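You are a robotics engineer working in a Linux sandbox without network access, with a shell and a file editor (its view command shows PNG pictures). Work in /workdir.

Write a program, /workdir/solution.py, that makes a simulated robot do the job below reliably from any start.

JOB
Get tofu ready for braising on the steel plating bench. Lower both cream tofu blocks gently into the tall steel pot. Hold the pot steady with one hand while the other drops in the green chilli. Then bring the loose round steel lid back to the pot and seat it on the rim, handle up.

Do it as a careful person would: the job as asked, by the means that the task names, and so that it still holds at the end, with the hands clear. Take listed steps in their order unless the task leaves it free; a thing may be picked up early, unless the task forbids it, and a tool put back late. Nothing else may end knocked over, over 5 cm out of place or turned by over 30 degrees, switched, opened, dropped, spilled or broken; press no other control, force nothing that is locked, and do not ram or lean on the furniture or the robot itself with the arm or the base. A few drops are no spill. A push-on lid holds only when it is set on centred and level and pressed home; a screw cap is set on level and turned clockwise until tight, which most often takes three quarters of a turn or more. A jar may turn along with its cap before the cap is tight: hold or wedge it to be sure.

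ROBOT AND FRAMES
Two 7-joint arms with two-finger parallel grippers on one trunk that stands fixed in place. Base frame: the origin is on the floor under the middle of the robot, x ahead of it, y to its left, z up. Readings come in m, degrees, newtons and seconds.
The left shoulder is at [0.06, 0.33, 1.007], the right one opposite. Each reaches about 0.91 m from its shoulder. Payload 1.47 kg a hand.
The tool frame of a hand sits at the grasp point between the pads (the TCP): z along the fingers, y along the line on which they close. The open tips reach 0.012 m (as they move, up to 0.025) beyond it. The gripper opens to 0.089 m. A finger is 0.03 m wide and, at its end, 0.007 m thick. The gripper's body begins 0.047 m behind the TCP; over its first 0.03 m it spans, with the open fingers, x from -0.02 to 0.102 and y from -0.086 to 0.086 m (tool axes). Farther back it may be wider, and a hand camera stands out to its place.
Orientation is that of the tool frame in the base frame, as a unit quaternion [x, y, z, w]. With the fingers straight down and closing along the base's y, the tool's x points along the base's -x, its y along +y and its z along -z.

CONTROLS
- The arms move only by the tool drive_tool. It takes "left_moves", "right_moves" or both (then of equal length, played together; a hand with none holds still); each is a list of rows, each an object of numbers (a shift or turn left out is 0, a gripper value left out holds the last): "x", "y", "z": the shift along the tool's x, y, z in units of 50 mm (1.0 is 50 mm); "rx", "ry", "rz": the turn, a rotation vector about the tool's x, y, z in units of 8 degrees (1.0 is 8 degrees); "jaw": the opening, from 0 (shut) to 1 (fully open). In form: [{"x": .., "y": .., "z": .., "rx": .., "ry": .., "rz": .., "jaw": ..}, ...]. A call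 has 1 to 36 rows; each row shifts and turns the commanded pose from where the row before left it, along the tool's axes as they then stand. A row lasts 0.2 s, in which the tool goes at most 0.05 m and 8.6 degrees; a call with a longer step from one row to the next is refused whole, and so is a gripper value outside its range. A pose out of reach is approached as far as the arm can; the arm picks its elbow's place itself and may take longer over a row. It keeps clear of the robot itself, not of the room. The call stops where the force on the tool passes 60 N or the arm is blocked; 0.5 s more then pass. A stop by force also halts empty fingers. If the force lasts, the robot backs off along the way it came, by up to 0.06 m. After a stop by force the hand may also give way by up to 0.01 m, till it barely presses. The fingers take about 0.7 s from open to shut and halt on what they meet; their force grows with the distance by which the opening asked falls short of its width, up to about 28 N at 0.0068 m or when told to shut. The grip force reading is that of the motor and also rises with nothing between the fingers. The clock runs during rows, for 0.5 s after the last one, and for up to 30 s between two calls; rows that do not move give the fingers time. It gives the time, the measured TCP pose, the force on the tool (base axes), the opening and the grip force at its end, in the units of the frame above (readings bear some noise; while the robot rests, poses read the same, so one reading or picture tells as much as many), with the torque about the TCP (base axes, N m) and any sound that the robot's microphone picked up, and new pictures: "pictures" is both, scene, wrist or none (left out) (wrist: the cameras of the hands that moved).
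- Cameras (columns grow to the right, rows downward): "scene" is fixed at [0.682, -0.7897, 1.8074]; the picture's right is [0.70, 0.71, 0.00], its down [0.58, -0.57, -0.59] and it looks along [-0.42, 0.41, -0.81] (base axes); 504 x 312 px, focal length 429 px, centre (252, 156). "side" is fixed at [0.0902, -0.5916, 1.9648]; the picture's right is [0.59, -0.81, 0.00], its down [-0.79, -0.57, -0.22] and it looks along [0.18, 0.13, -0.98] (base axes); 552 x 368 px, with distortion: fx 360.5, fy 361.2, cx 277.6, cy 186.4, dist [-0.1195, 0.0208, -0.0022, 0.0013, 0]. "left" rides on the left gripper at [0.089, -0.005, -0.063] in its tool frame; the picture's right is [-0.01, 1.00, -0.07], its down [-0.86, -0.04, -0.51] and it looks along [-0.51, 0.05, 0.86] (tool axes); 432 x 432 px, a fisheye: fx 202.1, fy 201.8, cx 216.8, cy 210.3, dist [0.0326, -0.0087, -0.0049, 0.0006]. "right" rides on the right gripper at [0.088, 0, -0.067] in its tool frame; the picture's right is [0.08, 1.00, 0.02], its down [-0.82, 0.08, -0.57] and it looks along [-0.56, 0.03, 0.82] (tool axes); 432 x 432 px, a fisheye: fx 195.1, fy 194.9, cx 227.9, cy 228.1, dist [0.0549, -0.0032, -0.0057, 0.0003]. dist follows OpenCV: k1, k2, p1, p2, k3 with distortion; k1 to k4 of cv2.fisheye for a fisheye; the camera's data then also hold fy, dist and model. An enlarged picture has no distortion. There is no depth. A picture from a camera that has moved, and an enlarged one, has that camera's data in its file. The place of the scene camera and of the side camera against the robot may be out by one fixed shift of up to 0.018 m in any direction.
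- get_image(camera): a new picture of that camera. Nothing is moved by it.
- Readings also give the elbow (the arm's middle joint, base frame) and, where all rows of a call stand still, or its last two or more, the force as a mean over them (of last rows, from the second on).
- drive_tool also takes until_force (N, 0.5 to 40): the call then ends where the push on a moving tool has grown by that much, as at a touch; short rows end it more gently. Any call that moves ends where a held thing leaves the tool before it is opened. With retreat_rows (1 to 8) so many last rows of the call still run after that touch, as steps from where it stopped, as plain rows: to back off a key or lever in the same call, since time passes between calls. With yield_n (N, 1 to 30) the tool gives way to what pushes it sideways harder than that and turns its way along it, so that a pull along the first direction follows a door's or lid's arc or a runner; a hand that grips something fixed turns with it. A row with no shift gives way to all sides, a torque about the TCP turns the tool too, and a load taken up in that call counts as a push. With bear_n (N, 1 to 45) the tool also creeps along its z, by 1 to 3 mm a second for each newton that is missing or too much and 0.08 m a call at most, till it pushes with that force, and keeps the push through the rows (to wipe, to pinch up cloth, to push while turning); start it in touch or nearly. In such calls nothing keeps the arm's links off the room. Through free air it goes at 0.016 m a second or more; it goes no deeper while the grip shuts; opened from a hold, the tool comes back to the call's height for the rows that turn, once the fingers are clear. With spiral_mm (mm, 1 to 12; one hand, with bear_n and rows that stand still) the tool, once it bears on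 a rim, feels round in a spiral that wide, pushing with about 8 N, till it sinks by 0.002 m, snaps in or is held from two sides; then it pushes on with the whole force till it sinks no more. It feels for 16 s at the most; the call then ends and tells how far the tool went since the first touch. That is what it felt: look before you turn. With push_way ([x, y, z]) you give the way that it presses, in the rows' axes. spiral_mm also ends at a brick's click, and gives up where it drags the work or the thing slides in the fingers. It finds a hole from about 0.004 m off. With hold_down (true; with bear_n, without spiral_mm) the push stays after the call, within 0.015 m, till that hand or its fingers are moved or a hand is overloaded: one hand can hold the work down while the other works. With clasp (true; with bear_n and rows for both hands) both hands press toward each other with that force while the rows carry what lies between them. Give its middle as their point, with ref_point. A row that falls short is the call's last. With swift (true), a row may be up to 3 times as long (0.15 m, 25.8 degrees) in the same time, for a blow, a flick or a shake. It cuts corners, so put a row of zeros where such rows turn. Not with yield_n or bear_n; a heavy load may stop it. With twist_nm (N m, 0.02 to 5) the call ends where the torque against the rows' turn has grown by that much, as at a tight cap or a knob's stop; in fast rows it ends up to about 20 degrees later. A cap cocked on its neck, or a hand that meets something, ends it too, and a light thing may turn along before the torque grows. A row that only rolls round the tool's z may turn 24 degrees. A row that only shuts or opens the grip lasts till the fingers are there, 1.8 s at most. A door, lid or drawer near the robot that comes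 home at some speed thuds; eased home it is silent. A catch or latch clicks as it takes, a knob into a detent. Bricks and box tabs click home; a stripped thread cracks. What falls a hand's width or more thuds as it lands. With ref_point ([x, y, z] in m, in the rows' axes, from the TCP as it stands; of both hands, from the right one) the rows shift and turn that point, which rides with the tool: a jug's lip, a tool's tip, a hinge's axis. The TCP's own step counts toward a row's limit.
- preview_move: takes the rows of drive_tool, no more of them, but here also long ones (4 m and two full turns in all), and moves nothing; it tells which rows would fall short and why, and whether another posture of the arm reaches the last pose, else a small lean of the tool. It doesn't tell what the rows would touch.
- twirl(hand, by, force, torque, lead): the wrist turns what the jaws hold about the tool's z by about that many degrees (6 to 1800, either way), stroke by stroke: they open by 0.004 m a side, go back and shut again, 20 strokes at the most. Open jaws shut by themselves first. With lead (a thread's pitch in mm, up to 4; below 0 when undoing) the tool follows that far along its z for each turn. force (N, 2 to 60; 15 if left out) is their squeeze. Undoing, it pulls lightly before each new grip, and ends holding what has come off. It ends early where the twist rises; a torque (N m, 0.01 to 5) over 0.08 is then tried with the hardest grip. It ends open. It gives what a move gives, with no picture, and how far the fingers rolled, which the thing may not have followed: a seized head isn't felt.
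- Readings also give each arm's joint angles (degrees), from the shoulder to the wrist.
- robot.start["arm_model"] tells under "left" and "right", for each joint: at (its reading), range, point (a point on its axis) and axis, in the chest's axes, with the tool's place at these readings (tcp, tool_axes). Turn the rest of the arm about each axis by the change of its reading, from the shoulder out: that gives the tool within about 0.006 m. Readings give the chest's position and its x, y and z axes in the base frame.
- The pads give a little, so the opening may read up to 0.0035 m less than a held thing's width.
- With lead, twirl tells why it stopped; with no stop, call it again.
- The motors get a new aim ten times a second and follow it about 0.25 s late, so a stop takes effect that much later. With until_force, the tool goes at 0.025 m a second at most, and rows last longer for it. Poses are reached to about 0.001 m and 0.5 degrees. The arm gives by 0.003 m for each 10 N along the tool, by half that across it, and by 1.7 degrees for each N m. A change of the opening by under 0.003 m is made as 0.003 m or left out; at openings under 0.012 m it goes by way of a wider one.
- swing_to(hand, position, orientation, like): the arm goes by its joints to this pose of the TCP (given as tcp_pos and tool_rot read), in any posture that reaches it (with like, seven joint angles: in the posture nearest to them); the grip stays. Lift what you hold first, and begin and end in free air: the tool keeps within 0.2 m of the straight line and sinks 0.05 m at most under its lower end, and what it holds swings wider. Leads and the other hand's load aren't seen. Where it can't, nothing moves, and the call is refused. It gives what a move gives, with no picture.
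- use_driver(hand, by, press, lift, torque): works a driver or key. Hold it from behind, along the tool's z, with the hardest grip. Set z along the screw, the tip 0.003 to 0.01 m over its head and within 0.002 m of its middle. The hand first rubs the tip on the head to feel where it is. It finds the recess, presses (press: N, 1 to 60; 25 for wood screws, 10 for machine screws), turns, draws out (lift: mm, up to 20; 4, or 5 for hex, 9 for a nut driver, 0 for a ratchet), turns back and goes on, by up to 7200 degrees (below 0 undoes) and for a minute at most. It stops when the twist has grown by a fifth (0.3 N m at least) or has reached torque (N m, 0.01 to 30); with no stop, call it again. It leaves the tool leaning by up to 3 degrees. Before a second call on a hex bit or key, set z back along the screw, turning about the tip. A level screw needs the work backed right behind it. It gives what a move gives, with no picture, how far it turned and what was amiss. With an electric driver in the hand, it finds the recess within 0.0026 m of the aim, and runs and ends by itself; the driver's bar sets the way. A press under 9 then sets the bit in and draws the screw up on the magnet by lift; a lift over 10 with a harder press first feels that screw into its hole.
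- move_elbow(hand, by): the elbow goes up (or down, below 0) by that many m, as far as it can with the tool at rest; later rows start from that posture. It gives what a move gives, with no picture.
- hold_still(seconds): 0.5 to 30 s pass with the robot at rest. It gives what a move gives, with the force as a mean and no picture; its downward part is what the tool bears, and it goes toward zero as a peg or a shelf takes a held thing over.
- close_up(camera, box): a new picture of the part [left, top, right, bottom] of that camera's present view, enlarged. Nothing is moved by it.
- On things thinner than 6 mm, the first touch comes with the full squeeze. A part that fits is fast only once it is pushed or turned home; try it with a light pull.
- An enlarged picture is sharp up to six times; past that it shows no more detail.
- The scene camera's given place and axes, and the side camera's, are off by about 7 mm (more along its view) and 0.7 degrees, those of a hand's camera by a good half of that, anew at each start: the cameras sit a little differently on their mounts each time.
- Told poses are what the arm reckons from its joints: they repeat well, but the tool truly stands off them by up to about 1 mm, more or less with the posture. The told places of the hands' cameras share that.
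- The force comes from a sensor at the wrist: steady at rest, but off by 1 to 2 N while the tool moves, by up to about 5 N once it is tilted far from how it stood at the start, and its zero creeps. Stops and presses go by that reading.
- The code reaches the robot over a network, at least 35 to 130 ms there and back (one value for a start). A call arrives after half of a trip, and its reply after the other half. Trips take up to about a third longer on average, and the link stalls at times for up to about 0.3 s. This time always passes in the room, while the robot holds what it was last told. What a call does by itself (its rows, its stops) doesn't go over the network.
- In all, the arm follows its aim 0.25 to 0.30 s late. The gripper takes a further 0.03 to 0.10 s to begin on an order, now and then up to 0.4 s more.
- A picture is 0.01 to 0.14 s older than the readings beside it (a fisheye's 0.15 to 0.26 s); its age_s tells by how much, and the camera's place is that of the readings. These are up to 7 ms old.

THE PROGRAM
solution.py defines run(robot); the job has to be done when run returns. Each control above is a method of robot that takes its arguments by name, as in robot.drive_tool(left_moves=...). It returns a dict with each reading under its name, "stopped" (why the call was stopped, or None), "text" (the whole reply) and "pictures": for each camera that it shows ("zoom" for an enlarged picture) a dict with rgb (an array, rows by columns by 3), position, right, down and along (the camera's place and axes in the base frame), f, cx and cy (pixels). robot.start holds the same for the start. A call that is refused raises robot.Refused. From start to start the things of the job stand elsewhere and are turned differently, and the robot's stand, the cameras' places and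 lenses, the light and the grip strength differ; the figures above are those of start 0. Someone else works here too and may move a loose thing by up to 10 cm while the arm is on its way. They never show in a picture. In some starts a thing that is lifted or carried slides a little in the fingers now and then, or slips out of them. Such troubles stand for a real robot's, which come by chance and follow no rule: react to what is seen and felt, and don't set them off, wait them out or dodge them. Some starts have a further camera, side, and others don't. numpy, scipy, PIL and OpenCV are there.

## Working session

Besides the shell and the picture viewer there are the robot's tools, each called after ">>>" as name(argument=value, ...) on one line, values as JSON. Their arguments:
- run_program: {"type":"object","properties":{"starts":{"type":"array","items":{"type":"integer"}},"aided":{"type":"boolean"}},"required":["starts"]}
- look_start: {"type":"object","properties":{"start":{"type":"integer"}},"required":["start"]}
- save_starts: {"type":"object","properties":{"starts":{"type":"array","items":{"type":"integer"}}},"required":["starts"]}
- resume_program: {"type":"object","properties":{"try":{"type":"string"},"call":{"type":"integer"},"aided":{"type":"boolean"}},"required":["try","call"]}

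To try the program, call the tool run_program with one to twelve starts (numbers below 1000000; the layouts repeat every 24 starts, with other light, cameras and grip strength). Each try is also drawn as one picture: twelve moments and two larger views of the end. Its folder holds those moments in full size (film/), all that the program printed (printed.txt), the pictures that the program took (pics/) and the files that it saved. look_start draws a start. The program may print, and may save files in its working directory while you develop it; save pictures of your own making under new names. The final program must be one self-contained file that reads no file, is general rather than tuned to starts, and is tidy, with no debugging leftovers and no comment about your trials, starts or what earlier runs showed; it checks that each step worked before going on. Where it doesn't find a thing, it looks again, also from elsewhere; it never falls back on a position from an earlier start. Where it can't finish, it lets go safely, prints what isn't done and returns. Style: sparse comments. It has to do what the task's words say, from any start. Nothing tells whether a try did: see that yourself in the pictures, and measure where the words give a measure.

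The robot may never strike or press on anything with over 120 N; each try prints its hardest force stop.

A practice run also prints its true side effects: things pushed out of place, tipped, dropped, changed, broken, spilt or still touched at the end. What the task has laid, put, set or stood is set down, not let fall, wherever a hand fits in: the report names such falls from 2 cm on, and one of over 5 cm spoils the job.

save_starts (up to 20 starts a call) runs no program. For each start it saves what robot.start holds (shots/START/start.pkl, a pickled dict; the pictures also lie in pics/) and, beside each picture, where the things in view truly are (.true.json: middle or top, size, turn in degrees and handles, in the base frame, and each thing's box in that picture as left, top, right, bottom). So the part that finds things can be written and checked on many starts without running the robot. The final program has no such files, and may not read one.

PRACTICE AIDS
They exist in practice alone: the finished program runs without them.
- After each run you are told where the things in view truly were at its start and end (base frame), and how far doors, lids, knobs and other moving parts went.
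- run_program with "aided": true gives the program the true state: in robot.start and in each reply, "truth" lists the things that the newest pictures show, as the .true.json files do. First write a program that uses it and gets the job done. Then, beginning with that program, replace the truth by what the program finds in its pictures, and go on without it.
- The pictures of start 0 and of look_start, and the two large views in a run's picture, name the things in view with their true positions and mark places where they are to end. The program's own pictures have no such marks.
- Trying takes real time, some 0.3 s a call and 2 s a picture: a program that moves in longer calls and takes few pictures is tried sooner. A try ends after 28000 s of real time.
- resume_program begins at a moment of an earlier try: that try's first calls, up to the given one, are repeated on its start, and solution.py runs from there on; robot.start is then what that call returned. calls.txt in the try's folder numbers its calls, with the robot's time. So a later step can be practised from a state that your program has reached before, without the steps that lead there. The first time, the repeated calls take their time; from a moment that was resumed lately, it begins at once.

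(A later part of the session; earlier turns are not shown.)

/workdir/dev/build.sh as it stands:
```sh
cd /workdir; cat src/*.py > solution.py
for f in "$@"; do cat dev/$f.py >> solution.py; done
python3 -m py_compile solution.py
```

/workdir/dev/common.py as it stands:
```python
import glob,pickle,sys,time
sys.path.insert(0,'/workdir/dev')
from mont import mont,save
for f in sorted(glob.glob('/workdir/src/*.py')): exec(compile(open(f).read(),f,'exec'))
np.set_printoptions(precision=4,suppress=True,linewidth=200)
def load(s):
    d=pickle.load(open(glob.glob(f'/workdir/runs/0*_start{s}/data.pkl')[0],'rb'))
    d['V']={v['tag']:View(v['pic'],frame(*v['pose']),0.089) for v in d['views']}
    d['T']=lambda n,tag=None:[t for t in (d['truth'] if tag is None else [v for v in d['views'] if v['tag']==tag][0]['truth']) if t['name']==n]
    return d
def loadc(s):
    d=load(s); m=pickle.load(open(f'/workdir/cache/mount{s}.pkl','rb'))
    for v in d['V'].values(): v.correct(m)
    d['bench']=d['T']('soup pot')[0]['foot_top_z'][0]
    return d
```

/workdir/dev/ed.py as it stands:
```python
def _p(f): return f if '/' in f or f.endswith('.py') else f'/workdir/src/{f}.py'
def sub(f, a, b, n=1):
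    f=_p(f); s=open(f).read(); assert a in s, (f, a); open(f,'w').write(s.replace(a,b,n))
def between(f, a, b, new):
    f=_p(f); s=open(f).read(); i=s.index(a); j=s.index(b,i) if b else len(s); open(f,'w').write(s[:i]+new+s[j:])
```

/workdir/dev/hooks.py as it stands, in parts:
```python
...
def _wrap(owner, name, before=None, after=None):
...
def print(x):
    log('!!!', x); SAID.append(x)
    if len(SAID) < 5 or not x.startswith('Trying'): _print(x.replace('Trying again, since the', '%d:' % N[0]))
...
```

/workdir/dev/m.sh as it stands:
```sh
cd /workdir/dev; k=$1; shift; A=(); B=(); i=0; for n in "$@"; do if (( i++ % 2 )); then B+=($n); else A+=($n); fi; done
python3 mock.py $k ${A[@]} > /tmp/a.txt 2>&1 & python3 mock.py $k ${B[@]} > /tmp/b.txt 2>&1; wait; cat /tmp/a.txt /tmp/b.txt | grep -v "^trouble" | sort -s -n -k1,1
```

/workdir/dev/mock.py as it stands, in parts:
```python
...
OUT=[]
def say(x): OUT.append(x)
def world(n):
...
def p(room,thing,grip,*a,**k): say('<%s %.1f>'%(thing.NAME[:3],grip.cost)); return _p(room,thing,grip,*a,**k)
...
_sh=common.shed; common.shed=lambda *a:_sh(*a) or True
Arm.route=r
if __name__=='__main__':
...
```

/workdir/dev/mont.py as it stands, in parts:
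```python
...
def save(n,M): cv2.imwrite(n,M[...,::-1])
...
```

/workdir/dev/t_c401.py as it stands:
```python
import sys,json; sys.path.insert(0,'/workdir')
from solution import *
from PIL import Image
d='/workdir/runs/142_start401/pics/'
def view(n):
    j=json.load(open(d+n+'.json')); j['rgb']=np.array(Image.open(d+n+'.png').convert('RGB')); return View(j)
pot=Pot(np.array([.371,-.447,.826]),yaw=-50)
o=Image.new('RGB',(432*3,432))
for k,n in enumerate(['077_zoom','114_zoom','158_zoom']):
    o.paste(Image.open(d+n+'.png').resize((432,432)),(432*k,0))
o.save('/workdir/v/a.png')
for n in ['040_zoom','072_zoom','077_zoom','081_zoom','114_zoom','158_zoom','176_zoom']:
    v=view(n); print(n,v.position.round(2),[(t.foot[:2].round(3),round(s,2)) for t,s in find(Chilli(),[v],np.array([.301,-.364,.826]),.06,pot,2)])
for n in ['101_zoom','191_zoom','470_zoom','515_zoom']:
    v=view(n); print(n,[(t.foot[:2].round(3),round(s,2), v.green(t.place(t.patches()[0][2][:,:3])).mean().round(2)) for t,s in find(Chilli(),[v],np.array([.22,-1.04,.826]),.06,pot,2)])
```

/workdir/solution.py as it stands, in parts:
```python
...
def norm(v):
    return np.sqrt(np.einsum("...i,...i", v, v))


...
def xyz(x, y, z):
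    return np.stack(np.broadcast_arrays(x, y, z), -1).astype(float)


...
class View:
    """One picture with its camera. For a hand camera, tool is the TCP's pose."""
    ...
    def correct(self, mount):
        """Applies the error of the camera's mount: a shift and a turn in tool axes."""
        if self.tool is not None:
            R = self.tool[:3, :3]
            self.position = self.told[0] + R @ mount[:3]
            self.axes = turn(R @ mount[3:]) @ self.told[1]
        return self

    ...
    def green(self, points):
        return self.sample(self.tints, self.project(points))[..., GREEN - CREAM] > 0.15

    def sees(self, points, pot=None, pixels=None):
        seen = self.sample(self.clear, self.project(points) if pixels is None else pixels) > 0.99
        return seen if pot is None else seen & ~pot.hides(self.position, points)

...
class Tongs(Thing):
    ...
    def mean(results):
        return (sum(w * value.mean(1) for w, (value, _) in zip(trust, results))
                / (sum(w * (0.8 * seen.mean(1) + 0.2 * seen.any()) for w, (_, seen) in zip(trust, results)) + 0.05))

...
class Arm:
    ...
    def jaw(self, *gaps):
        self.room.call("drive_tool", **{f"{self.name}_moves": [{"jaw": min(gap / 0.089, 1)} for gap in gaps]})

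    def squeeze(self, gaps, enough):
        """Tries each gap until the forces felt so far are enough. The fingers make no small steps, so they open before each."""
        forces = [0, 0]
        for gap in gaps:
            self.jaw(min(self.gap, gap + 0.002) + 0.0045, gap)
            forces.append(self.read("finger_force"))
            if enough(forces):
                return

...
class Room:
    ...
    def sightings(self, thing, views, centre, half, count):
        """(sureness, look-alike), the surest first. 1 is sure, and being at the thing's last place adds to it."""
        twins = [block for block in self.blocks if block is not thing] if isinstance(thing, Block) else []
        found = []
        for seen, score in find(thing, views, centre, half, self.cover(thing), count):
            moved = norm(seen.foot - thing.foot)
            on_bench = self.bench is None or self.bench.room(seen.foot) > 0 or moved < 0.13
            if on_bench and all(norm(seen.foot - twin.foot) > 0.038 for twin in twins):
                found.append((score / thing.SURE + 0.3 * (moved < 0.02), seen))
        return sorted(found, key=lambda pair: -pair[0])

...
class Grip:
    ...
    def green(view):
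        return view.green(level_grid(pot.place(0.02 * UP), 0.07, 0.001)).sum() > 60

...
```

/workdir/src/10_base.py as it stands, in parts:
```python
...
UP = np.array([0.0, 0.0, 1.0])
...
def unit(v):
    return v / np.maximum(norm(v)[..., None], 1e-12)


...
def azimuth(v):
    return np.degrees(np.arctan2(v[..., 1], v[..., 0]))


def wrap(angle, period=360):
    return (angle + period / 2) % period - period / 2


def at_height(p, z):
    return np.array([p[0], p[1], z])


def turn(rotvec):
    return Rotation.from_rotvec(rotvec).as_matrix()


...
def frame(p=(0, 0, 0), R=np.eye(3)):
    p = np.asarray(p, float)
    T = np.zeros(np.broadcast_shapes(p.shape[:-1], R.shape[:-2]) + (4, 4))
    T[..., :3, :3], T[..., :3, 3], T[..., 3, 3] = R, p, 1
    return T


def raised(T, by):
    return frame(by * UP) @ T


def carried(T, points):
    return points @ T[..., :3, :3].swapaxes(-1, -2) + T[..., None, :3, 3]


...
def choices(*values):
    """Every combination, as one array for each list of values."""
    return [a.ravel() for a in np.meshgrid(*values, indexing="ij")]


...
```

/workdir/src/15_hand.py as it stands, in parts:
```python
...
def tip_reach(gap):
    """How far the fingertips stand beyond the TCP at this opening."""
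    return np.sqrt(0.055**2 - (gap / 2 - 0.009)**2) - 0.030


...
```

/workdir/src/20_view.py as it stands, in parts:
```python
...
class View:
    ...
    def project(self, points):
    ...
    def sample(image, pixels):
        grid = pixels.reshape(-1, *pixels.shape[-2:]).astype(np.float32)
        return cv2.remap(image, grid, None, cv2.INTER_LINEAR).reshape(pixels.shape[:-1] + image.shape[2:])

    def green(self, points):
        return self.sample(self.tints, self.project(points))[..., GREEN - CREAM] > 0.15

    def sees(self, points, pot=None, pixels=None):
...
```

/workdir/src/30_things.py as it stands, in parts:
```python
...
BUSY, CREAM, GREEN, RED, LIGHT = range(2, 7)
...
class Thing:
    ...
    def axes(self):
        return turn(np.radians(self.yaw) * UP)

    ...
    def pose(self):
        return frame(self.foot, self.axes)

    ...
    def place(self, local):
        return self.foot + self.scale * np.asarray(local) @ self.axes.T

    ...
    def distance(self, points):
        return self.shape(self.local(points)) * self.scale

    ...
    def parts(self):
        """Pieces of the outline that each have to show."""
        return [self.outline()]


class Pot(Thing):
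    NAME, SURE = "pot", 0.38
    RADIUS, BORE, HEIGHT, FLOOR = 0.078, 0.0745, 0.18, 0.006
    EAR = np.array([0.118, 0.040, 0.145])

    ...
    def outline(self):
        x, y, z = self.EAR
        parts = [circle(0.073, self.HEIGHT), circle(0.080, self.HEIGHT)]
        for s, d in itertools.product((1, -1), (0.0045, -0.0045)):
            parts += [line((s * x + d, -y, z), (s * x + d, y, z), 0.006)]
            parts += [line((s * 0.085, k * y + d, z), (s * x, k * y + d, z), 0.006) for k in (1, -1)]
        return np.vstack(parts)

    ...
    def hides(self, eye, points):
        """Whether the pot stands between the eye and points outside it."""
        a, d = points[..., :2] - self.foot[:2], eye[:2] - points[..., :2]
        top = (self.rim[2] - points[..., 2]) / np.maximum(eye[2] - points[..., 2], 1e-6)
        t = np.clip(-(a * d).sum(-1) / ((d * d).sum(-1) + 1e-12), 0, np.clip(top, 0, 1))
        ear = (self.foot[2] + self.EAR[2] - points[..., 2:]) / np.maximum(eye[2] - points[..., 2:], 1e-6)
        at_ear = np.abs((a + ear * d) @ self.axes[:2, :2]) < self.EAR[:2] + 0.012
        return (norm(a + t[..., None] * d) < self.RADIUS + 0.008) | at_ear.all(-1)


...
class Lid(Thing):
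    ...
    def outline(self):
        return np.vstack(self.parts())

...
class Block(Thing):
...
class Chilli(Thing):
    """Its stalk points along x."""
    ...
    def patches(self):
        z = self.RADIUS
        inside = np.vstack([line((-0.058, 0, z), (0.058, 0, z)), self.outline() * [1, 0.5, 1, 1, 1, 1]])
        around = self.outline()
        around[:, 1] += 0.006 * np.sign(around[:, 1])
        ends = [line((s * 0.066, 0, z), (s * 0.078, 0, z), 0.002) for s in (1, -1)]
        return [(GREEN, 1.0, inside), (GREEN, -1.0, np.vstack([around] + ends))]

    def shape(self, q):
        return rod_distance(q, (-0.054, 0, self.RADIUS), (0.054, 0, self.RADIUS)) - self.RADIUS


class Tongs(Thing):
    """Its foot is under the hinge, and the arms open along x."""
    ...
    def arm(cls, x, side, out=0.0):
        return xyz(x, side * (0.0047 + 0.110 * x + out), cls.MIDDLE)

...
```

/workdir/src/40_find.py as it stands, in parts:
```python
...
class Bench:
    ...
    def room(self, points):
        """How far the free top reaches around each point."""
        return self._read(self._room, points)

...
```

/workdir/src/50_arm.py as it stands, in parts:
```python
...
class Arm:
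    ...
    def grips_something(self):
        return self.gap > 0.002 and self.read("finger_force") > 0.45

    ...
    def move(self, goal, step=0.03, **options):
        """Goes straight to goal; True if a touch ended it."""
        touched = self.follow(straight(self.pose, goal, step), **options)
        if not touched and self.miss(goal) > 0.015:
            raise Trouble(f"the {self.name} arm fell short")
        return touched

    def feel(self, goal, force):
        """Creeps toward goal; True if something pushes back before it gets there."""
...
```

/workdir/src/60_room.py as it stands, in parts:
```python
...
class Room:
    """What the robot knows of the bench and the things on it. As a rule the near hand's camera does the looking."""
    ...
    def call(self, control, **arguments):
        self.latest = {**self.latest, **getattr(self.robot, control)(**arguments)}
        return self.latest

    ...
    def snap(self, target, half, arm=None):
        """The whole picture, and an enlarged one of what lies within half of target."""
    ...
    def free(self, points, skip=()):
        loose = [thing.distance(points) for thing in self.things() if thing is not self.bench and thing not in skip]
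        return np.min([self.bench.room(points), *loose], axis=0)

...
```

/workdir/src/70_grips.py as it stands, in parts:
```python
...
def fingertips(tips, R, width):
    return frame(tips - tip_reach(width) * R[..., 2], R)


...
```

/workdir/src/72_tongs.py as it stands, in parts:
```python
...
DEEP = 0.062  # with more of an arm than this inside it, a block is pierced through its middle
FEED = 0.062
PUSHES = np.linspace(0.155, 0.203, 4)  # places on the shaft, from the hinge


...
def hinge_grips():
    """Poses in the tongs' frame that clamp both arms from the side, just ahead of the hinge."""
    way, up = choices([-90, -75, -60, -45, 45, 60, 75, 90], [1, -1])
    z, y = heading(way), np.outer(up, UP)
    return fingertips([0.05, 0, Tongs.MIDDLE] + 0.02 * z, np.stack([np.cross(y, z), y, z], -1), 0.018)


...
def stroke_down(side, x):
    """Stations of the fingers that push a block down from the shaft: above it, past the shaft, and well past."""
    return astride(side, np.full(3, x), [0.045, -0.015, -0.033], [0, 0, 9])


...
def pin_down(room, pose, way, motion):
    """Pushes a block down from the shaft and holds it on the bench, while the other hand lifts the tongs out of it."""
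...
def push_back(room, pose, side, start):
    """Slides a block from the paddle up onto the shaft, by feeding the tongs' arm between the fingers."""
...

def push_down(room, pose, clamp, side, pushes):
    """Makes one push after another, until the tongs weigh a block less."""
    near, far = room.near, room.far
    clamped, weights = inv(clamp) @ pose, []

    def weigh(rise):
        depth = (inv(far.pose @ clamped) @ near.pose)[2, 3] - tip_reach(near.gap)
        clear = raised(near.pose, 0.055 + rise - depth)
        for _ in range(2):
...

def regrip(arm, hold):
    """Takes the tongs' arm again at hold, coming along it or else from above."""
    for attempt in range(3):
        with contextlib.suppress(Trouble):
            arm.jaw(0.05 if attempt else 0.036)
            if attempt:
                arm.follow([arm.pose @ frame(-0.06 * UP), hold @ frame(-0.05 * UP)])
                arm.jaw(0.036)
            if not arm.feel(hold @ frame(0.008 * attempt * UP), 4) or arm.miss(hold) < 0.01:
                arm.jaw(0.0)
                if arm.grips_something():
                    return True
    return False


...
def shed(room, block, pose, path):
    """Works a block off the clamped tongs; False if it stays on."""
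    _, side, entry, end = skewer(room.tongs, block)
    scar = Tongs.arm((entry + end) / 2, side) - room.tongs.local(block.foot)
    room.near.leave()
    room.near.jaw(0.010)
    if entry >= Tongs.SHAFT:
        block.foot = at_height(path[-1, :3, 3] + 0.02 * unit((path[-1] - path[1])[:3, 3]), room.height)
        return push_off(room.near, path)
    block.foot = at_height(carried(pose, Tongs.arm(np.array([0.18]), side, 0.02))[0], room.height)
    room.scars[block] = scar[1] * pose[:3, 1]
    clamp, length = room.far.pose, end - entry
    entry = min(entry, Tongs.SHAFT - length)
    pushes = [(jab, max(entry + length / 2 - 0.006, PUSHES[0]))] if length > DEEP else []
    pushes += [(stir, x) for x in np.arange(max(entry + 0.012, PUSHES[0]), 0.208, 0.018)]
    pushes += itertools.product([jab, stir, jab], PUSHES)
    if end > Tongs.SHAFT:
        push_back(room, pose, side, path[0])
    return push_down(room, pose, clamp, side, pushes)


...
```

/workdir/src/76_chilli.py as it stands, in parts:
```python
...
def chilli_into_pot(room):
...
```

```bash
cd /workdir/dev; cat > e_.py <<'E'
from ed import *
sub('30_things','''        at_ear = np.abs((a + ear * d) @ self.axes[:2, :2]) < self.EAR[:2] + 0.012
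        return (norm(a + t[..., None] * d) < self.RADIUS + 0.008) | at_ear.all(-1)
''','''        beyond_wire = (np.abs((a + ear * d) @ self.axes[:2, :2]) - self.EAR[:2]).max(-1)
        return (norm(a + t[..., None] * d) < self.RADIUS + 0.008) | ((beyond_wire > -0.008) & (beyond_wire < 0.012))
''')
sub('30_things','''        return [self.outline()]


class Pot(''','''        return [self.outline()]

    def rightly_coloured(self, views):
        return True


class Pot(''')
sub('30_things','''(GREEN, -1.0, np.vstack([around] + ends))]
''','''(GREEN, -1.0, np.vstack([around] + ends))]

    def rightly_coloured(self, views):
        axis = self.place(xyz(np.linspace(-0.045, 0.045, 30), 0, self.RADIUS))
        return any((view.green(axis) & view.sees(axis)).mean() > 0.15 for view in views)
''')
sub('60_room','''            if on_bench and all(norm(seen.foot - twin.foot) > 0.038 for twin in twins):''','''            if on_bench and seen.rightly_coloured(views) and all(norm(seen.foot - twin.foot) > 0.038 for twin in twins):''')
sub('50_arm','''            self.jaw(min(self.gap, gap + 0.002) + 0.0045, gap)''','''            self.jaw(*[min(self.gap, gap + 0.002) + 0.0045] * 4, gap)''')
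E
python3 e_.py; cd ..; bash dev/build.sh; grep -n "EAR =" src/30_things.py; sed -i 's/^o=Image.new/pot=fit(find(Pot(),[view("077_zoom")],pot.foot,.05)[0][0],[view("158_zoom")])[0]; print(pot)\no=Image.new/' dev/t_c401.py; python3 dev/t_c401.py
cat > dev/t_green.py <<'E'
import sys,glob,pickle; sys.path.insert(0,'/workdir')
from solution import *
for f in sorted(glob.glob('/workdir/runs/1[23][08]_start*/rec.pkl')):
    R=pickle.load(open(f,'rb')); out=[]
    ch=[Chilli(**d) for s in R['snaps'] for n,d in s['things'] if n=='Chilli' and s['where'].startswith('advance')]
    if not ch: continue
    c=ch[0]; pot=[Pot(**d) for s in R['snaps'] for n,d in s['things'] if n=='Pot' and s['where'].startswith('advance')][0]
    for s in R['snaps'][:5]:
        v=View(s['pics'][1],s['tool'],s['gap'],s['load']).correct(R['snaps'][-1]['mount'])
        axis=c.place(xyz(np.linspace(-0.045, 0.045, 30), 0, c.RADIUS))
        if v.sees(axis,pot).mean()>.8: out.append('%.1f'%v.green(axis).mean())
    print(f[14:26],*out,end=' | ')
E
python3 dev/t_green.py
```

```text
81:    EAR = np.array([0.118, 0.040, 0.145])
Pot(foot=array([ 0.37271605, -0.44377435,  0.826     ]), yaw=np.float64(112.83814334400085), scale=np.float64(1.0))
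040_zoom [ 0.29 -0.36  1.15] [(array([ 0.296, -0.363]), np.float64(1.71))]
072_zoom [ 0.25 -0.54  1.29] [(array([ 0.288, -0.358]), np.float64(1.16))]
077_zoom [ 0.38 -0.45  1.29] [(array([ 0.285, -0.317]), np.float64(0.69)), (array([ 0.332, -0.423]), np.float64(0.0))]
081_zoom [ 0.49 -0.35  1.29] [(array([ 0.314, -0.359]), np.float64(1.05)), (array([ 0.262, -0.36 ]), np.float64(0.82))]
114_zoom [ 0.55 -0.33  1.24] [(array([ 0.288, -0.367]), np.float64(1.08)), (array([ 0.363, -0.366]), np.float64(0.97))]
158_zoom [ 0.3  -0.36  1.14] [(array([ 0.293, -0.36 ]), np.float64(1.28))]
176_zoom [0.37 0.04 1.24] [(array([ 0.307, -0.366]), np.float64(1.24))]
101_zoom [(array([ 0.236, -0.995]), np.float64(0.93), np.float64(0.0))]
191_zoom [(array([ 0.231, -1.001]), np.float64(0.88), np.float64(0.0)), (array([ 0.265, -1.031]), np.float64(0.8), np.float64(0.02))]
470_zoom [(array([ 0.213, -1.014]), np.float64(0.87), np.float64(0.0))]
515_zoom [(array([ 0.232, -0.997]), np.float64(0.87), np.float64(0.0))]
120_start264 0.6 1.0 | 120_start265 0.4 1.0 | 120_start266 1.0 1.0 | 120_start268 1.0 1.0 | 120_start269 1.0 0.5 1.0 | 120_start270 1.0 1.0 | 120_start272 0.3 1.0 | 120_start273 1.0 0.8 1.0 | 120_start275 1.0 0.9 | 120_start276 1.0 1.0 | 120_start277 0.1 1.0 | 120_start283 1.0 | 128_start273 1.0 0.8 1.0 | 128_start284 1.0 1.0 1.0 | 128_start285 1.0 1.0 | 128_start286 1.0 1.0 | 128_start287 0.0 1.0 | 128_start288 0.6 1.0 | 128_start289 0.4 1.0 | 128_start290 1.0 1.0 1.0 | 128_start291 0.6 1.0 | 128_start292 1.0 0.9 | 128_start293 1.0 0.8 1.0 | 138_start300 1.0 1.0 | 138_start305 1.0 1.0 1.0 | 138_start306 0.0 1.0 | 138_start310 1.0 1.0 | 138_start311 0.6 1.0 | 138_start312 0.7 1.0 | 138_start313 0.5 1.0 | 138_start315 1.0 1.0 | 
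```

```bash
cd /workdir/dev; cat > t_401.py <<'E'
import mock
from mock import *
for n in map(int,sys.argv[1:]):
    OUT.clear(); room=world(n%24); t=time.time(); p,c=room.pot,room.chilli
    if n==401: p.foot=np.array([.371,-.447,room.height])
    else:
        f=p.foot; d=unit(c.foot-f); ok=f
        for s in np.arange(0,.101,.005):
            p.foot=f+s*d
            if room.free(p.foot[None],[p])[0]<0.085: break
            ok=p.foot
        p.foot=ok; say('d%.3f'%c.distance(p.foot))
    room.blocks=[]
    try: common.chilli_into_pot(room)
    except Trouble as e: say('FAIL %s @%s'%(e,[f.name+':%d'%f.lineno for f in traceback.extract_tb(e.__traceback__) if len(f.name)>1][2:]))
    print(n,' '.join(OUT)[:260],'| %ds'%(time.time()-t),flush=True)
E
python3 t_401.py 401 0 2 4 6 8 10 12 14 16 18 20 22 > /tmp/a.txt 2>&1 & python3 t_401.py 1 3 5 7 9 11 13 15 17 19 21 23 > /tmp/b.txt 2>&1; wait; cat /tmp/a.txt /tmp/b.txt
```

```text
401 <pot 0.0> slide[ 0.47 -0.52] y112 <chi 0.3> e hold_0.6 <pot 0.0> slide[ 0.37 -0.45] y112 | 48s
0 d0.200 <chi 0.0> hold_0.8 | 3s
2 d0.089 <chi 0.5> hold_1.0 !there is no room to reach into the pot. <chi 0.9> hold_1.0 | 8s
4 d0.307 <chi 1.1> hold_0.9 | 3s
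6 d0.288 <chi 0.9> hold_1.0 | 5s
8 d0.207 <chi 0.0> hold_0.6 e | 3s
10 d0.085 <pot 0.1> slide[ 0.34 -0.53] y103 <chi 0.0> hold_0.6 <pot 0.0> slide[ 0.44 -0.53] y128 | 27s
12 d0.302 <chi 0.9> hold_0.9 | 4s
14 d0.201 <chi 0.5> hold_0.8 | 4s
16 d0.197 <chi 0.8> !UNR[-45, -60, 98, 127, 181, 36, -18] 0.000 hold_1.4 !UNR[-57, -62, 104, 114, 180, 34, -17] 0.000 | 5s
18 d0.283 <chi 0.3> hold_0.9 e | 4s
20 d0.112 e <chi 2.0> hold_1.0 | 4s
22 d0.319 <chi 3.3> hold_1.0 | 3s
1 d0.213 <chi 0.0> hold_1.0 | 4s
3 d0.256 <chi 0.0> hold_0.6 e | 3s
5 d0.086 <chi 1.5> hold_1.0 | 4s
7 d0.176 <chi 0.0> hold_1.0 | 4s
9 d0.177 <chi 0.0> hold_1.5 | 4s
11 d0.273 e <chi 0.1> hold_1.0 e | 4s
13 d0.301 <chi 0.0> hold_0.6 e | 3s
15 d0.225 <chi 0.0> hold_0.9 | 3s
17 d0.086 <pot 0.0> slide[ 0.47 -0.53] y112 <chi 0.3> e hold_0.6 sw <pot 0.0> slide[ 0.37 -0.45] y112 | 62s
19 d0.087 <pot 0.0> slide[ 0.48 -0.46] y103 e <chi 0.3> hold_0.9 <pot 0.0> slide[ 0.35 -0.54] y103 | 16s
21 d0.321 <chi 1.2> hold_2.1 e | 5s
23 d0.306 <chi 0.6> xl hold_0.9 | 5s
```

```bash
cd /workdir/dev; cat > e_.py <<'E'
from ed import *
sub('72_tongs','''FEED = 0.062
PUSHES = np.linspace(0.155, 0.203, 4)  # places on the shaft, from the hinge
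''','''FEED = 0.062
CLAMPED, PUSHES = 0.05, np.linspace(0.155, 0.203, 4)  # places on the shaft, from the hinge
''')
sub('72_tongs','fingertips([0.05, 0, Tongs.MIDDLE]','fingertips([CLAMPED, 0, Tongs.MIDDLE]')
sub('20_view','''    def green(self, points):
        return self.sample(self.tints, self.project(points))[..., GREEN - CREAM] > 0.15
''','''    def tint(self, layer, points):
        return self.sample(self.tints, self.project(points))[..., layer - CREAM]

    def green(self, points):
        return self.tint(GREEN, points) > 0.15
''')
between('72_tongs','def push_down(','def regrip(','''def swivel(room, pose, side):
    """How the tongs have swivelled in their clamp, by a picture of the arm that is believed to lie at pose."""
    angle, shift = choices(np.radians(np.arange(-12, 12.1, 0.5)), np.arange(-0.006, 0.0061, 0.001))
    changes = frame(xyz(CLAMPED, shift, 0), turn(np.outer(angle, UP))) @ frame([-CLAMPED, 0, 0])
    x, out = choices(np.r_[0.08:0.17:0.003, 0.225:0.26:0.003], [-0.003, 0, 0.003])
    room.near.jaw(0.04)
    wide, _ = room.snap(room.near.pose[:3, 3], 0.05)
    red = wide.tint(RED, carried(pose @ changes, Tongs.arm(x, side, out))).mean(1)
    best = red.argmax()
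    plain = red[best] > 0.2 and abs(shift[best] + angle[best] * (PUSHES.mean() - CLAMPED)) > 0.002
    return changes[best] if plain else np.eye(4)


def push_down(room, pose, clamp, side, rounds):
    """Makes one push after another, until the tongs weigh a block less."""
    near, far = room.near, room.far
    clamped, weights = inv(clamp) @ pose, []

    def weigh(rise):
        depth = (inv(far.pose @ clamped) @ near.pose)[2, 3] - tip_reach(near.gap)
        clear = raised(near.pose, 0.055 + rise - depth)
        for _ in range(2):
            with contextlib.suppress(Dropped):
                near.move(clear, 0.015)
        far.move(raised(far.pose, rise), 0.008)
        return far.weight()

    def lighter():
        limit = np.median(weights[-3:]) - Block.WEIGHT / 2
        for rise in 0.012, 0.05:
            weight = weigh(rise)
            if weight > limit:
                weights.append(weight)
                return False
        return True

    weights += [weigh(0.012), weigh(0.005)]
    for pushes in rounds:
        if pushes is not rounds[0]:
            far.feel(clamp, 8)
            push_back(room, far.pose @ clamped, side, near.pose)
        for motion, x in pushes:
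            if far.feel(clamp, 8) and lighter():
                return True
            pin_down(room, far.pose @ clamped, stroke_down(side, x), motion)
            if lighter():
                return True
            clamped = clamped @ swivel(room, far.pose @ clamped, side)
    return False


''')
sub('72_tongs','''    """Takes the tongs' arm again at hold, coming along it or else from above."""''','''    """Takes the tongs' arm again at hold, coming along it or else from above. A wide grip may be a folded finger."""''')
sub('72_tongs','''                if arm.grips_something():
                    return True
    return False''','''                if arm.grips_something() and (arm.gap < 0.009 or attempt == 2):
                    return True
    return False''')
sub('72_tongs','''    pushes += itertools.product([jab, stir, jab], PUSHES)
''','''    rounds = [pushes] + [[(motion, x) for x in PUSHES[::-1]] for motion in (stir, jab, stir)]
''')
sub('72_tongs','push_down(room, pose, clamp, side, pushes)','push_down(room, pose, clamp, side, rounds)')
E
python3 e_.py; cd ..; grep -n "def regrip\|def push_down\|def swivel" src/72_tongs.py; grep -h "regrip/jaw" runs/1[23][0-9]_*/log.txt | grep -o "g[0-9.]*/[12][0-9]\." | cut -d/ -f1 | cut -d. -f1 | sort | uniq -c | tr '\n' ' '; cat dev/x_all.py dev/x_p.py dev/x_var.py dev/rows.py
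```

```text
209:def swivel(room, pose, side):
222:def push_down(room, pose, clamp, side, rounds):
260:def regrip(arm, hold):
      3 g0       1 g10       1 g21      12 g3      49 g4 
PS0 = []
def _run(robot):
    _snap0 = Room.snap; Room.snap = lambda s, *a: _snap0(s, *a) if a[-1] is s.far or a[-1] == 0.05 else [None, None]; Room.agrees = lambda s, *a: True; Room.glance = lambda s, *a: False
    room = cached_room(robot); near, tongs = room.near, room.tongs
    block, first = sorted(room.blocks, key=lambda b: tongs.distance(b.middle)); F = []; S = {}
    g = next(heapq.merge(*[grips(near, first, *plain_grips(first, w)) for w in (0, 1)], key=lambda g: g.cost))
    pick(room, first, g, g.width - SQUEEZES[3:]); lift(near)
    near.travel(*[frame(room.pot.rim + 0.07 * UP, pointing_down(y, 10)) for y in azimuth(near.pose[:3, 0]) * np.array([1, .5, 0])]); let_go(near, g.opening); room.blocks = [block]
    def note(r, x, room, *a, **k):
        if _where().endswith(('push_off', 'jab')): F.append('%.0f' % norm(near.read('ft_force')))
    def begin(arm, path): S.update(ahead=unit(-path[0, :3, 0] * [1, 1, 0]), end=path[-1, :3, 3]); F.append('t%.0f' % np.degrees(np.arcsin(path[1, 2, 0])))
    _wrap(Room, 'call', None, note); _wrap(globals(), 'shed', lambda room, b, p, path, *a: begin(None, path))
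    _wrap(Arm, 'weight', None, lambda r, x, a: F.append('w%.1f' % r))
    room.homes[tongs] = tongs.pose
    for f in PS0: f(F)
    plan = best_strip(room, block)
    if not plan or plan[0] > CRAMPED:
        Room.locate = lambda *a: None; make_way(room, block, lambda: best_strip(room, block), plan[0] - 1.5 if plan else np.inf); plan = best_strip(room, block); F.append('way')
    F.append('c%.1f' % plan[0])
    for _ in range(2):
        try: strip(room, block, *plan[1:]); break
        except Trouble as e:
            F.append(str(e))
            if S: break
            clear_hands(room)
    near.travel(*few(room.lookouts(block.foot, 0.3, 0, 15), 9, '')[::2])
    t = min(truth(robot, 'tofu block'), key=lambda t: -norm(np.array(t['centre']) - room.pot.foot))
    c = np.array(t['centre']); k = np.array(t['corners']); d = c - S.get('end', c); h = S.get('ahead', UP)
    _print(' '.join(F), 'seen off %.3f' % norm((c - block.foot)[:2]), 'tongs off %.3f' % norm(tongs.middle - carried(room.homes[tongs], tongs.local(tongs.middle)[None])[0]), 'landed %.3f %.3f' % (d @ h, d @ np.cross(UP, h)), 'sides', (1000 * norm(k - np.roll(k, 1, 0))).round(), 'top %.3f' % (t['top_z'] - room.height))
    shot(room, c, (near.name,), half=0.065)

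PS = {}
def probe(room, name):
    if not PS: return
    near, far = room.near, room.far; Pz = far.pose @ PS['clamped']; fn, ff = (Pz[:3, :3].T @ (a.read('ft_force') - PS[a.name]) for a in (near, far)); g = near.gap
    r = room.robot.get_image(camera=near.name); v = View(r['pictures'][near.name]); PS['n'] = name
    ts = [t for t in r['truth'] if t['name'] == 'tofu block' and norm(np.array(t['centre']) - room.pot.foot) > 0.09]
    c = np.array(ts[0]['centre']) if ts else near.pose[:3, 3]
    PS['F'].append('| %s %s' % (name, ','.join('%.0f' % x for x in 1000 * carried(inv(Pz), c[None])[0]) if ts else '?'))
    h = int(min(200, 200 * 0.06 / norm(c - v.position))); p = np.clip(v.project(c), h, 432 - h).astype(int)
    P.append(cv2.resize(v.rgb[p[1] - h:p[1] + h, p[0] - h:p[0] + h].astype(np.uint8), (230, 230), interpolation=cv2.INTER_CUBIC))
_run0 = _run
def _run(robot):
    def begin(room, block, pose, *a):
        PS.update({a.name: a.read('ft_force') for a in (room.near, room.far)}, clamped=inv(room.far.pose) @ pose); PS['F'].append('%.3f-%.3f' % skewer(room.tongs, block)[2:])
    PS0.append(lambda F: (PS.update(F=F), _wrap(globals(), 'shed', begin), 
        _wrap(globals(), 'push_off', None, lambda r, x, arm, *a: probe(arm.room, 'off')), _wrap(globals(), 'pin_down', lambda room, *a: probe(room, 'x%.0f' % (1000 * a[1][1, 0, 3])))))
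    _run0(robot)

def truth(robot, name): return [t for t in robot.get_image(camera='right')['truth'] if t['name'] == name]
def report(room, hold, end):
    near = room.near
    along = unit((end - hold)[:3, 3])
    near.jaw(0.036)
    with contextlib.suppress(Trouble): near.move(raised(near.pose, 0.08), 0.02)
    t = min(truth(room.robot, 'tofu block'), key=lambda t: norm(np.array(t['centre']) - end[:3, 3]))
    c = np.array(t['centre']); k = np.array(t['corners']); d = c - end[:3, 3]; h = unit(along * [1, 1, 0])
    _print('landed %.3f %.3f' % (d @ h, d @ np.cross(UP, h)), 'sides', (1000 * norm(k - np.roll(k, 1, 0))).round(), 'top', t['top_z'])
    R = pointing_down(azimuth(end[:3, 0]), 15)
    with contextlib.suppress(Trouble): near.follow([frame(c + 0.25 * UP - R @ [0.088, 0, -0.065], R)])
    shot(room, c, half=0.065)
def _run(robot):
    room = Room(robot); near, far = room.near, room.far
    hold = near.pose
    r = pickle.load(open('/workdir/runs/040_start3/rec.pkl','rb'))
    end = next(path[-1] for name, q, path, _ in r['follows'] if name == 'right' and norm(path[-1][:3,3]-[0.51,-0.197,0.85]) < 0.01)
    variant(room, hold, end)
    report(room, hold, end)
P = []; V = {}
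def shot(room, target, cams=('right',), half=0.045):
    robot = room.robot
    for cam in cams:
        if True: V[cam] = View(robot.get_image(camera=cam)['pictures'][cam])
        v = V[cam]; c = v.project(target); r = max(v.f[0] * half / norm(target - v.position), 20)
        c = np.clip(c, r, np.array(v.rgb.shape[1::-1]) - r)
        im = robot.close_up(camera=cam, box=[int(c[0] - r), int(c[1] - r), int(c[0] + r), int(c[1] + r)])['pictures']['zoom']['rgb']
        h, w = im.shape[:2]; im = im[:, (w - h) // 2:(w + h) // 2]
        P.append(cv2.resize(im, (230, 230))); n = len(cams)
        if len(P) % n == 0: cv2.imwrite('strip.png', np.vstack([np.hstack(P[i::n]) for i in range(n)])[..., ::-1])
import cv2, numpy as np, glob, sys
a=[]
for d in sys.argv[1:]:
  for f in sorted(glob.glob(f'/workdir/runs/{d}*/strip.png')):
    im=cv2.imread(f); cv2.putText(im,f.split('start')[1][:3],(3,20),0,.7,(255,0,0),2); a.append(im)
w=max(x.shape[1] for x in a); im=np.vstack([np.pad(x,((0,0),(0,w-x.shape[1]),(0,0))) for x in a])
s=min(.6,1300/w); cv2.imwrite('/workdir/v/a.png',cv2.resize(im,None,fx=s,fy=s,interpolation=cv2.INTER_AREA))
```

```bash
cd /workdir; cat > dev/x_402.py <<'E'

def _run(robot):
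    room = Room(robot); near, far = room.near, room.far; room.height = 0.811
    near.jaw(0.036); near.move(near.pose @ frame(-0.06 * UP))
    now = min((far.pose @ inv(g) for g in hinge_grips()), key=lambda p: abs(wrap(azimuth(p[:3, 0]) - azimuth(-near.pose[:3, 0]) - 6.3)) + 100 * (p[2, 2] < 0))
    side = -1; _print('now', azimuth(now[:3, 0]), np.degrees(np.arcsin(now[2, 0])), (inv(now) @ near.pose @ frame(0.024 * UP))[:3, 3])
    tip = Tongs.arm(Tongs.LENGTH, side) * [1, 1, 0]
    pose = frame(at_height(carried(now, tip[None])[0], room.height + 0.002), turn(np.radians(azimuth(now[:3, 0])) * UP) @ turn([0, np.radians(20), 0])) @ frame(-tip)
    clamp = pose @ inv(now) @ far.pose
    _wrap(globals(), 'swivel', None, lambda r, x, *a: _print('swivel %.1f %.1f' % (azimuth(r[:3, 0]), 1000 * carried(r, np.array([[0.18, 0, 0]]))[0, 1]), 'far gap', far.gap))
    _wrap(Arm, 'weight', None, lambda r, x, a: _print('w%.1f' % r))
    pose = pose @ swivel(room, now, side)
    _print(push_down(room, pose, clamp, side, [[]] + [[(m, x) for x in PUSHES[::-1]] for m in (stir, jab)]))
    room.call('get_image', camera='left'); near.jaw(0.05); room.call('get_image', camera='right')
E
bash dev/build.sh hooks x_402
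```

```text
(no output)
```

>>> resume_program(try="142_start402", call=304)

```text
start 402: the program ran to its end; ended at 631 s after 43 calls; force stops 0; side effects: tongs was pushed out of place; tongs is still touched; tongs/arm is still touched; picture: runs/155_start402/film.png
truly, at the start (base frame, m): tofu block middle [0.531, -0.388, 0.826]; soup pot middle [0.434, -0.552, 0.901], turned 139.0 degrees; tofu block middle [0.621, -0.294, 0.827]; chilli middle [0.574, -0.16, 0.821], turned 47.0 degrees; pot lid middle [0.192, -0.633, 0.831], turned 160.0 degrees
truly, at the end (base frame, m): tofu block middle [0.485, -0.483, 0.851]; soup pot middle [0.454, -0.5, 0.901], turned 139.0 degrees; tofu block middle [0.533, -0.347, 0.827]; chilli middle [0.574, -0.16, 0.821], turned 47.0 degrees; pot lid middle [0.192, -0.633, 0.831], turned 160.0 degrees; tongs middle [0.578, -0.287, 0.959], turned -50.0 degrees; induction plate heat dial middle [0.65, -0.508, 0.848], turned to 210.0 degrees (shut 210.0, open 0.0); side plate middle [0.754, -0.04, 0.846], turned -165.0 degrees; side plate middle [0.755, -0.04, 0.835], turned -23.0 degrees; side plate middle [0.756, -0.039, 0.825], turned -170.0 degrees; sizzle plate middle [0.845, -0.591, 0.894], turned 135.0 degrees; induction plate middle [0.831, -0.576, 0.844], turned -135.0 degrees; sizzle board middle [0.94, -0.154, 0.919], turned 155.0 degrees; sizzle board middle [0.939, -0.153, 0.895], turned 155.0 degrees; bench cloth middle [0.581, -0.736, 0.813], its own corners [[0.682, -0.695, 0.812], [0.681, -0.696, 0.814], [0.537, -0.832, 0.814], [0.539, -0.834, 0.812]], 53% lying open; sizzle board middle [0.939, -0.154, 0.871], turned 154.0 degrees
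truly, parts that move: induction plate heat dial turns from 210 (shut) to 0 (open) degrees: 210 at the start, 210 to 210 on the way, 210 at the end
now -55.48634952150239 -6.310833619769938 [ 0.1496 -0.0262  0.0565]
swivel 4.0 3.1 far gap 0.0216
w2.5
w2.2
w0.8
w1.3
True
```

```bash
cd /workdir; python3 -c "
from PIL import Image
import glob
fs=[f for f in sorted(glob.glob('runs/155_start402/pics/*.png')) if 'zoom' not in f and '/000' not in f]
print(len(fs))
o=Image.new('RGB',(300*5,300*((len(fs)+4)//5)))
for k,f in enumerate(fs): o.paste(Image.open(f).crop((66,90,366,390) if 'right' in f else (66,0,366,300)),(300*(k%5),300*(k//5)))
o.save('v/a.png')
"
```

```text
3
```

View /workdir/v/a.png

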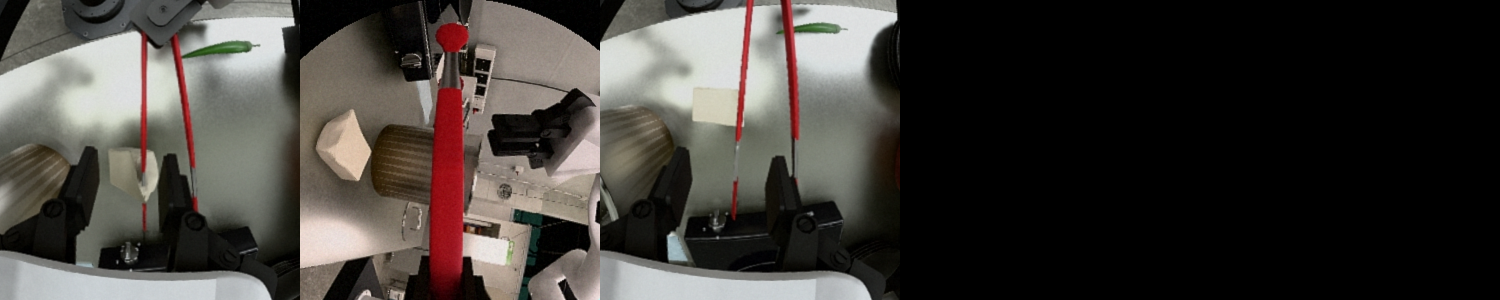

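```bash
cd /workdir; sed -i 's/^Arm.route=r$/Arm.route=r; common.swivel=lambda *a:np.eye(4)/' dev/mock.py; bash dev/build.sh; bash dev/m.sh tcl 0 3 18 22 2 17 | cut -c1-330
cp solution.py bak/v156.py; cp -r src bak/src156; bash dev/build.sh hooks
```

```text
0 <tof 0.2> <tof 0.3> e e sw <tof 0.0> lower <ton 1.0> e <tof 0.2> <tof 1.1> <tof 0.0> lower <chi 0.0> hold_0.8 <lid 0.0> e | 25s 2373rows
2 <tof 0.2> e <tof 0.0> lower <tof 0.4> <tof 0.0> lower <chi 0.3> hold_1.0 e e <lid 0.0> e | 9s 724rows
3 <tof 0.2> <tof 0.0> sw <tof 0.1> lower <ton 0.6> e <tof 0.7> <tof 0.0> lower <chi 0.0> hold_0.6 <lid 0.3> e | 16s 2396rows
17 <tof 0.4> e <tof 0.0> lower <ton 0.1> <tof 0.0> <tof 0.9> <tof 0.0> lower <chi 1.3> e hold_0.6 <lid 0.1> | 16s 2304rows
18 <tof 0.6> e <tof 0.0> lower <ton 0.2> nudge <tof 0.2> <tof 0.0> lower <chi 0.3> hold_1.0 <lid 0.0> | 8s 779rows
22 <tof 1.3> <tof 0.0> e sw <tof 0.0> lower <ton 1.2> !UNR[131, -80, -98, 129, 10, 4, -175] 0.000 xl !UNR[118, -82, -93, 136, 9, 8, -179] 0.000 sw <tof 0.4> <tof 0.0> lower <chi 2.6> hold_1.0 e <lid 0.1> e | 16s 2355rows
```

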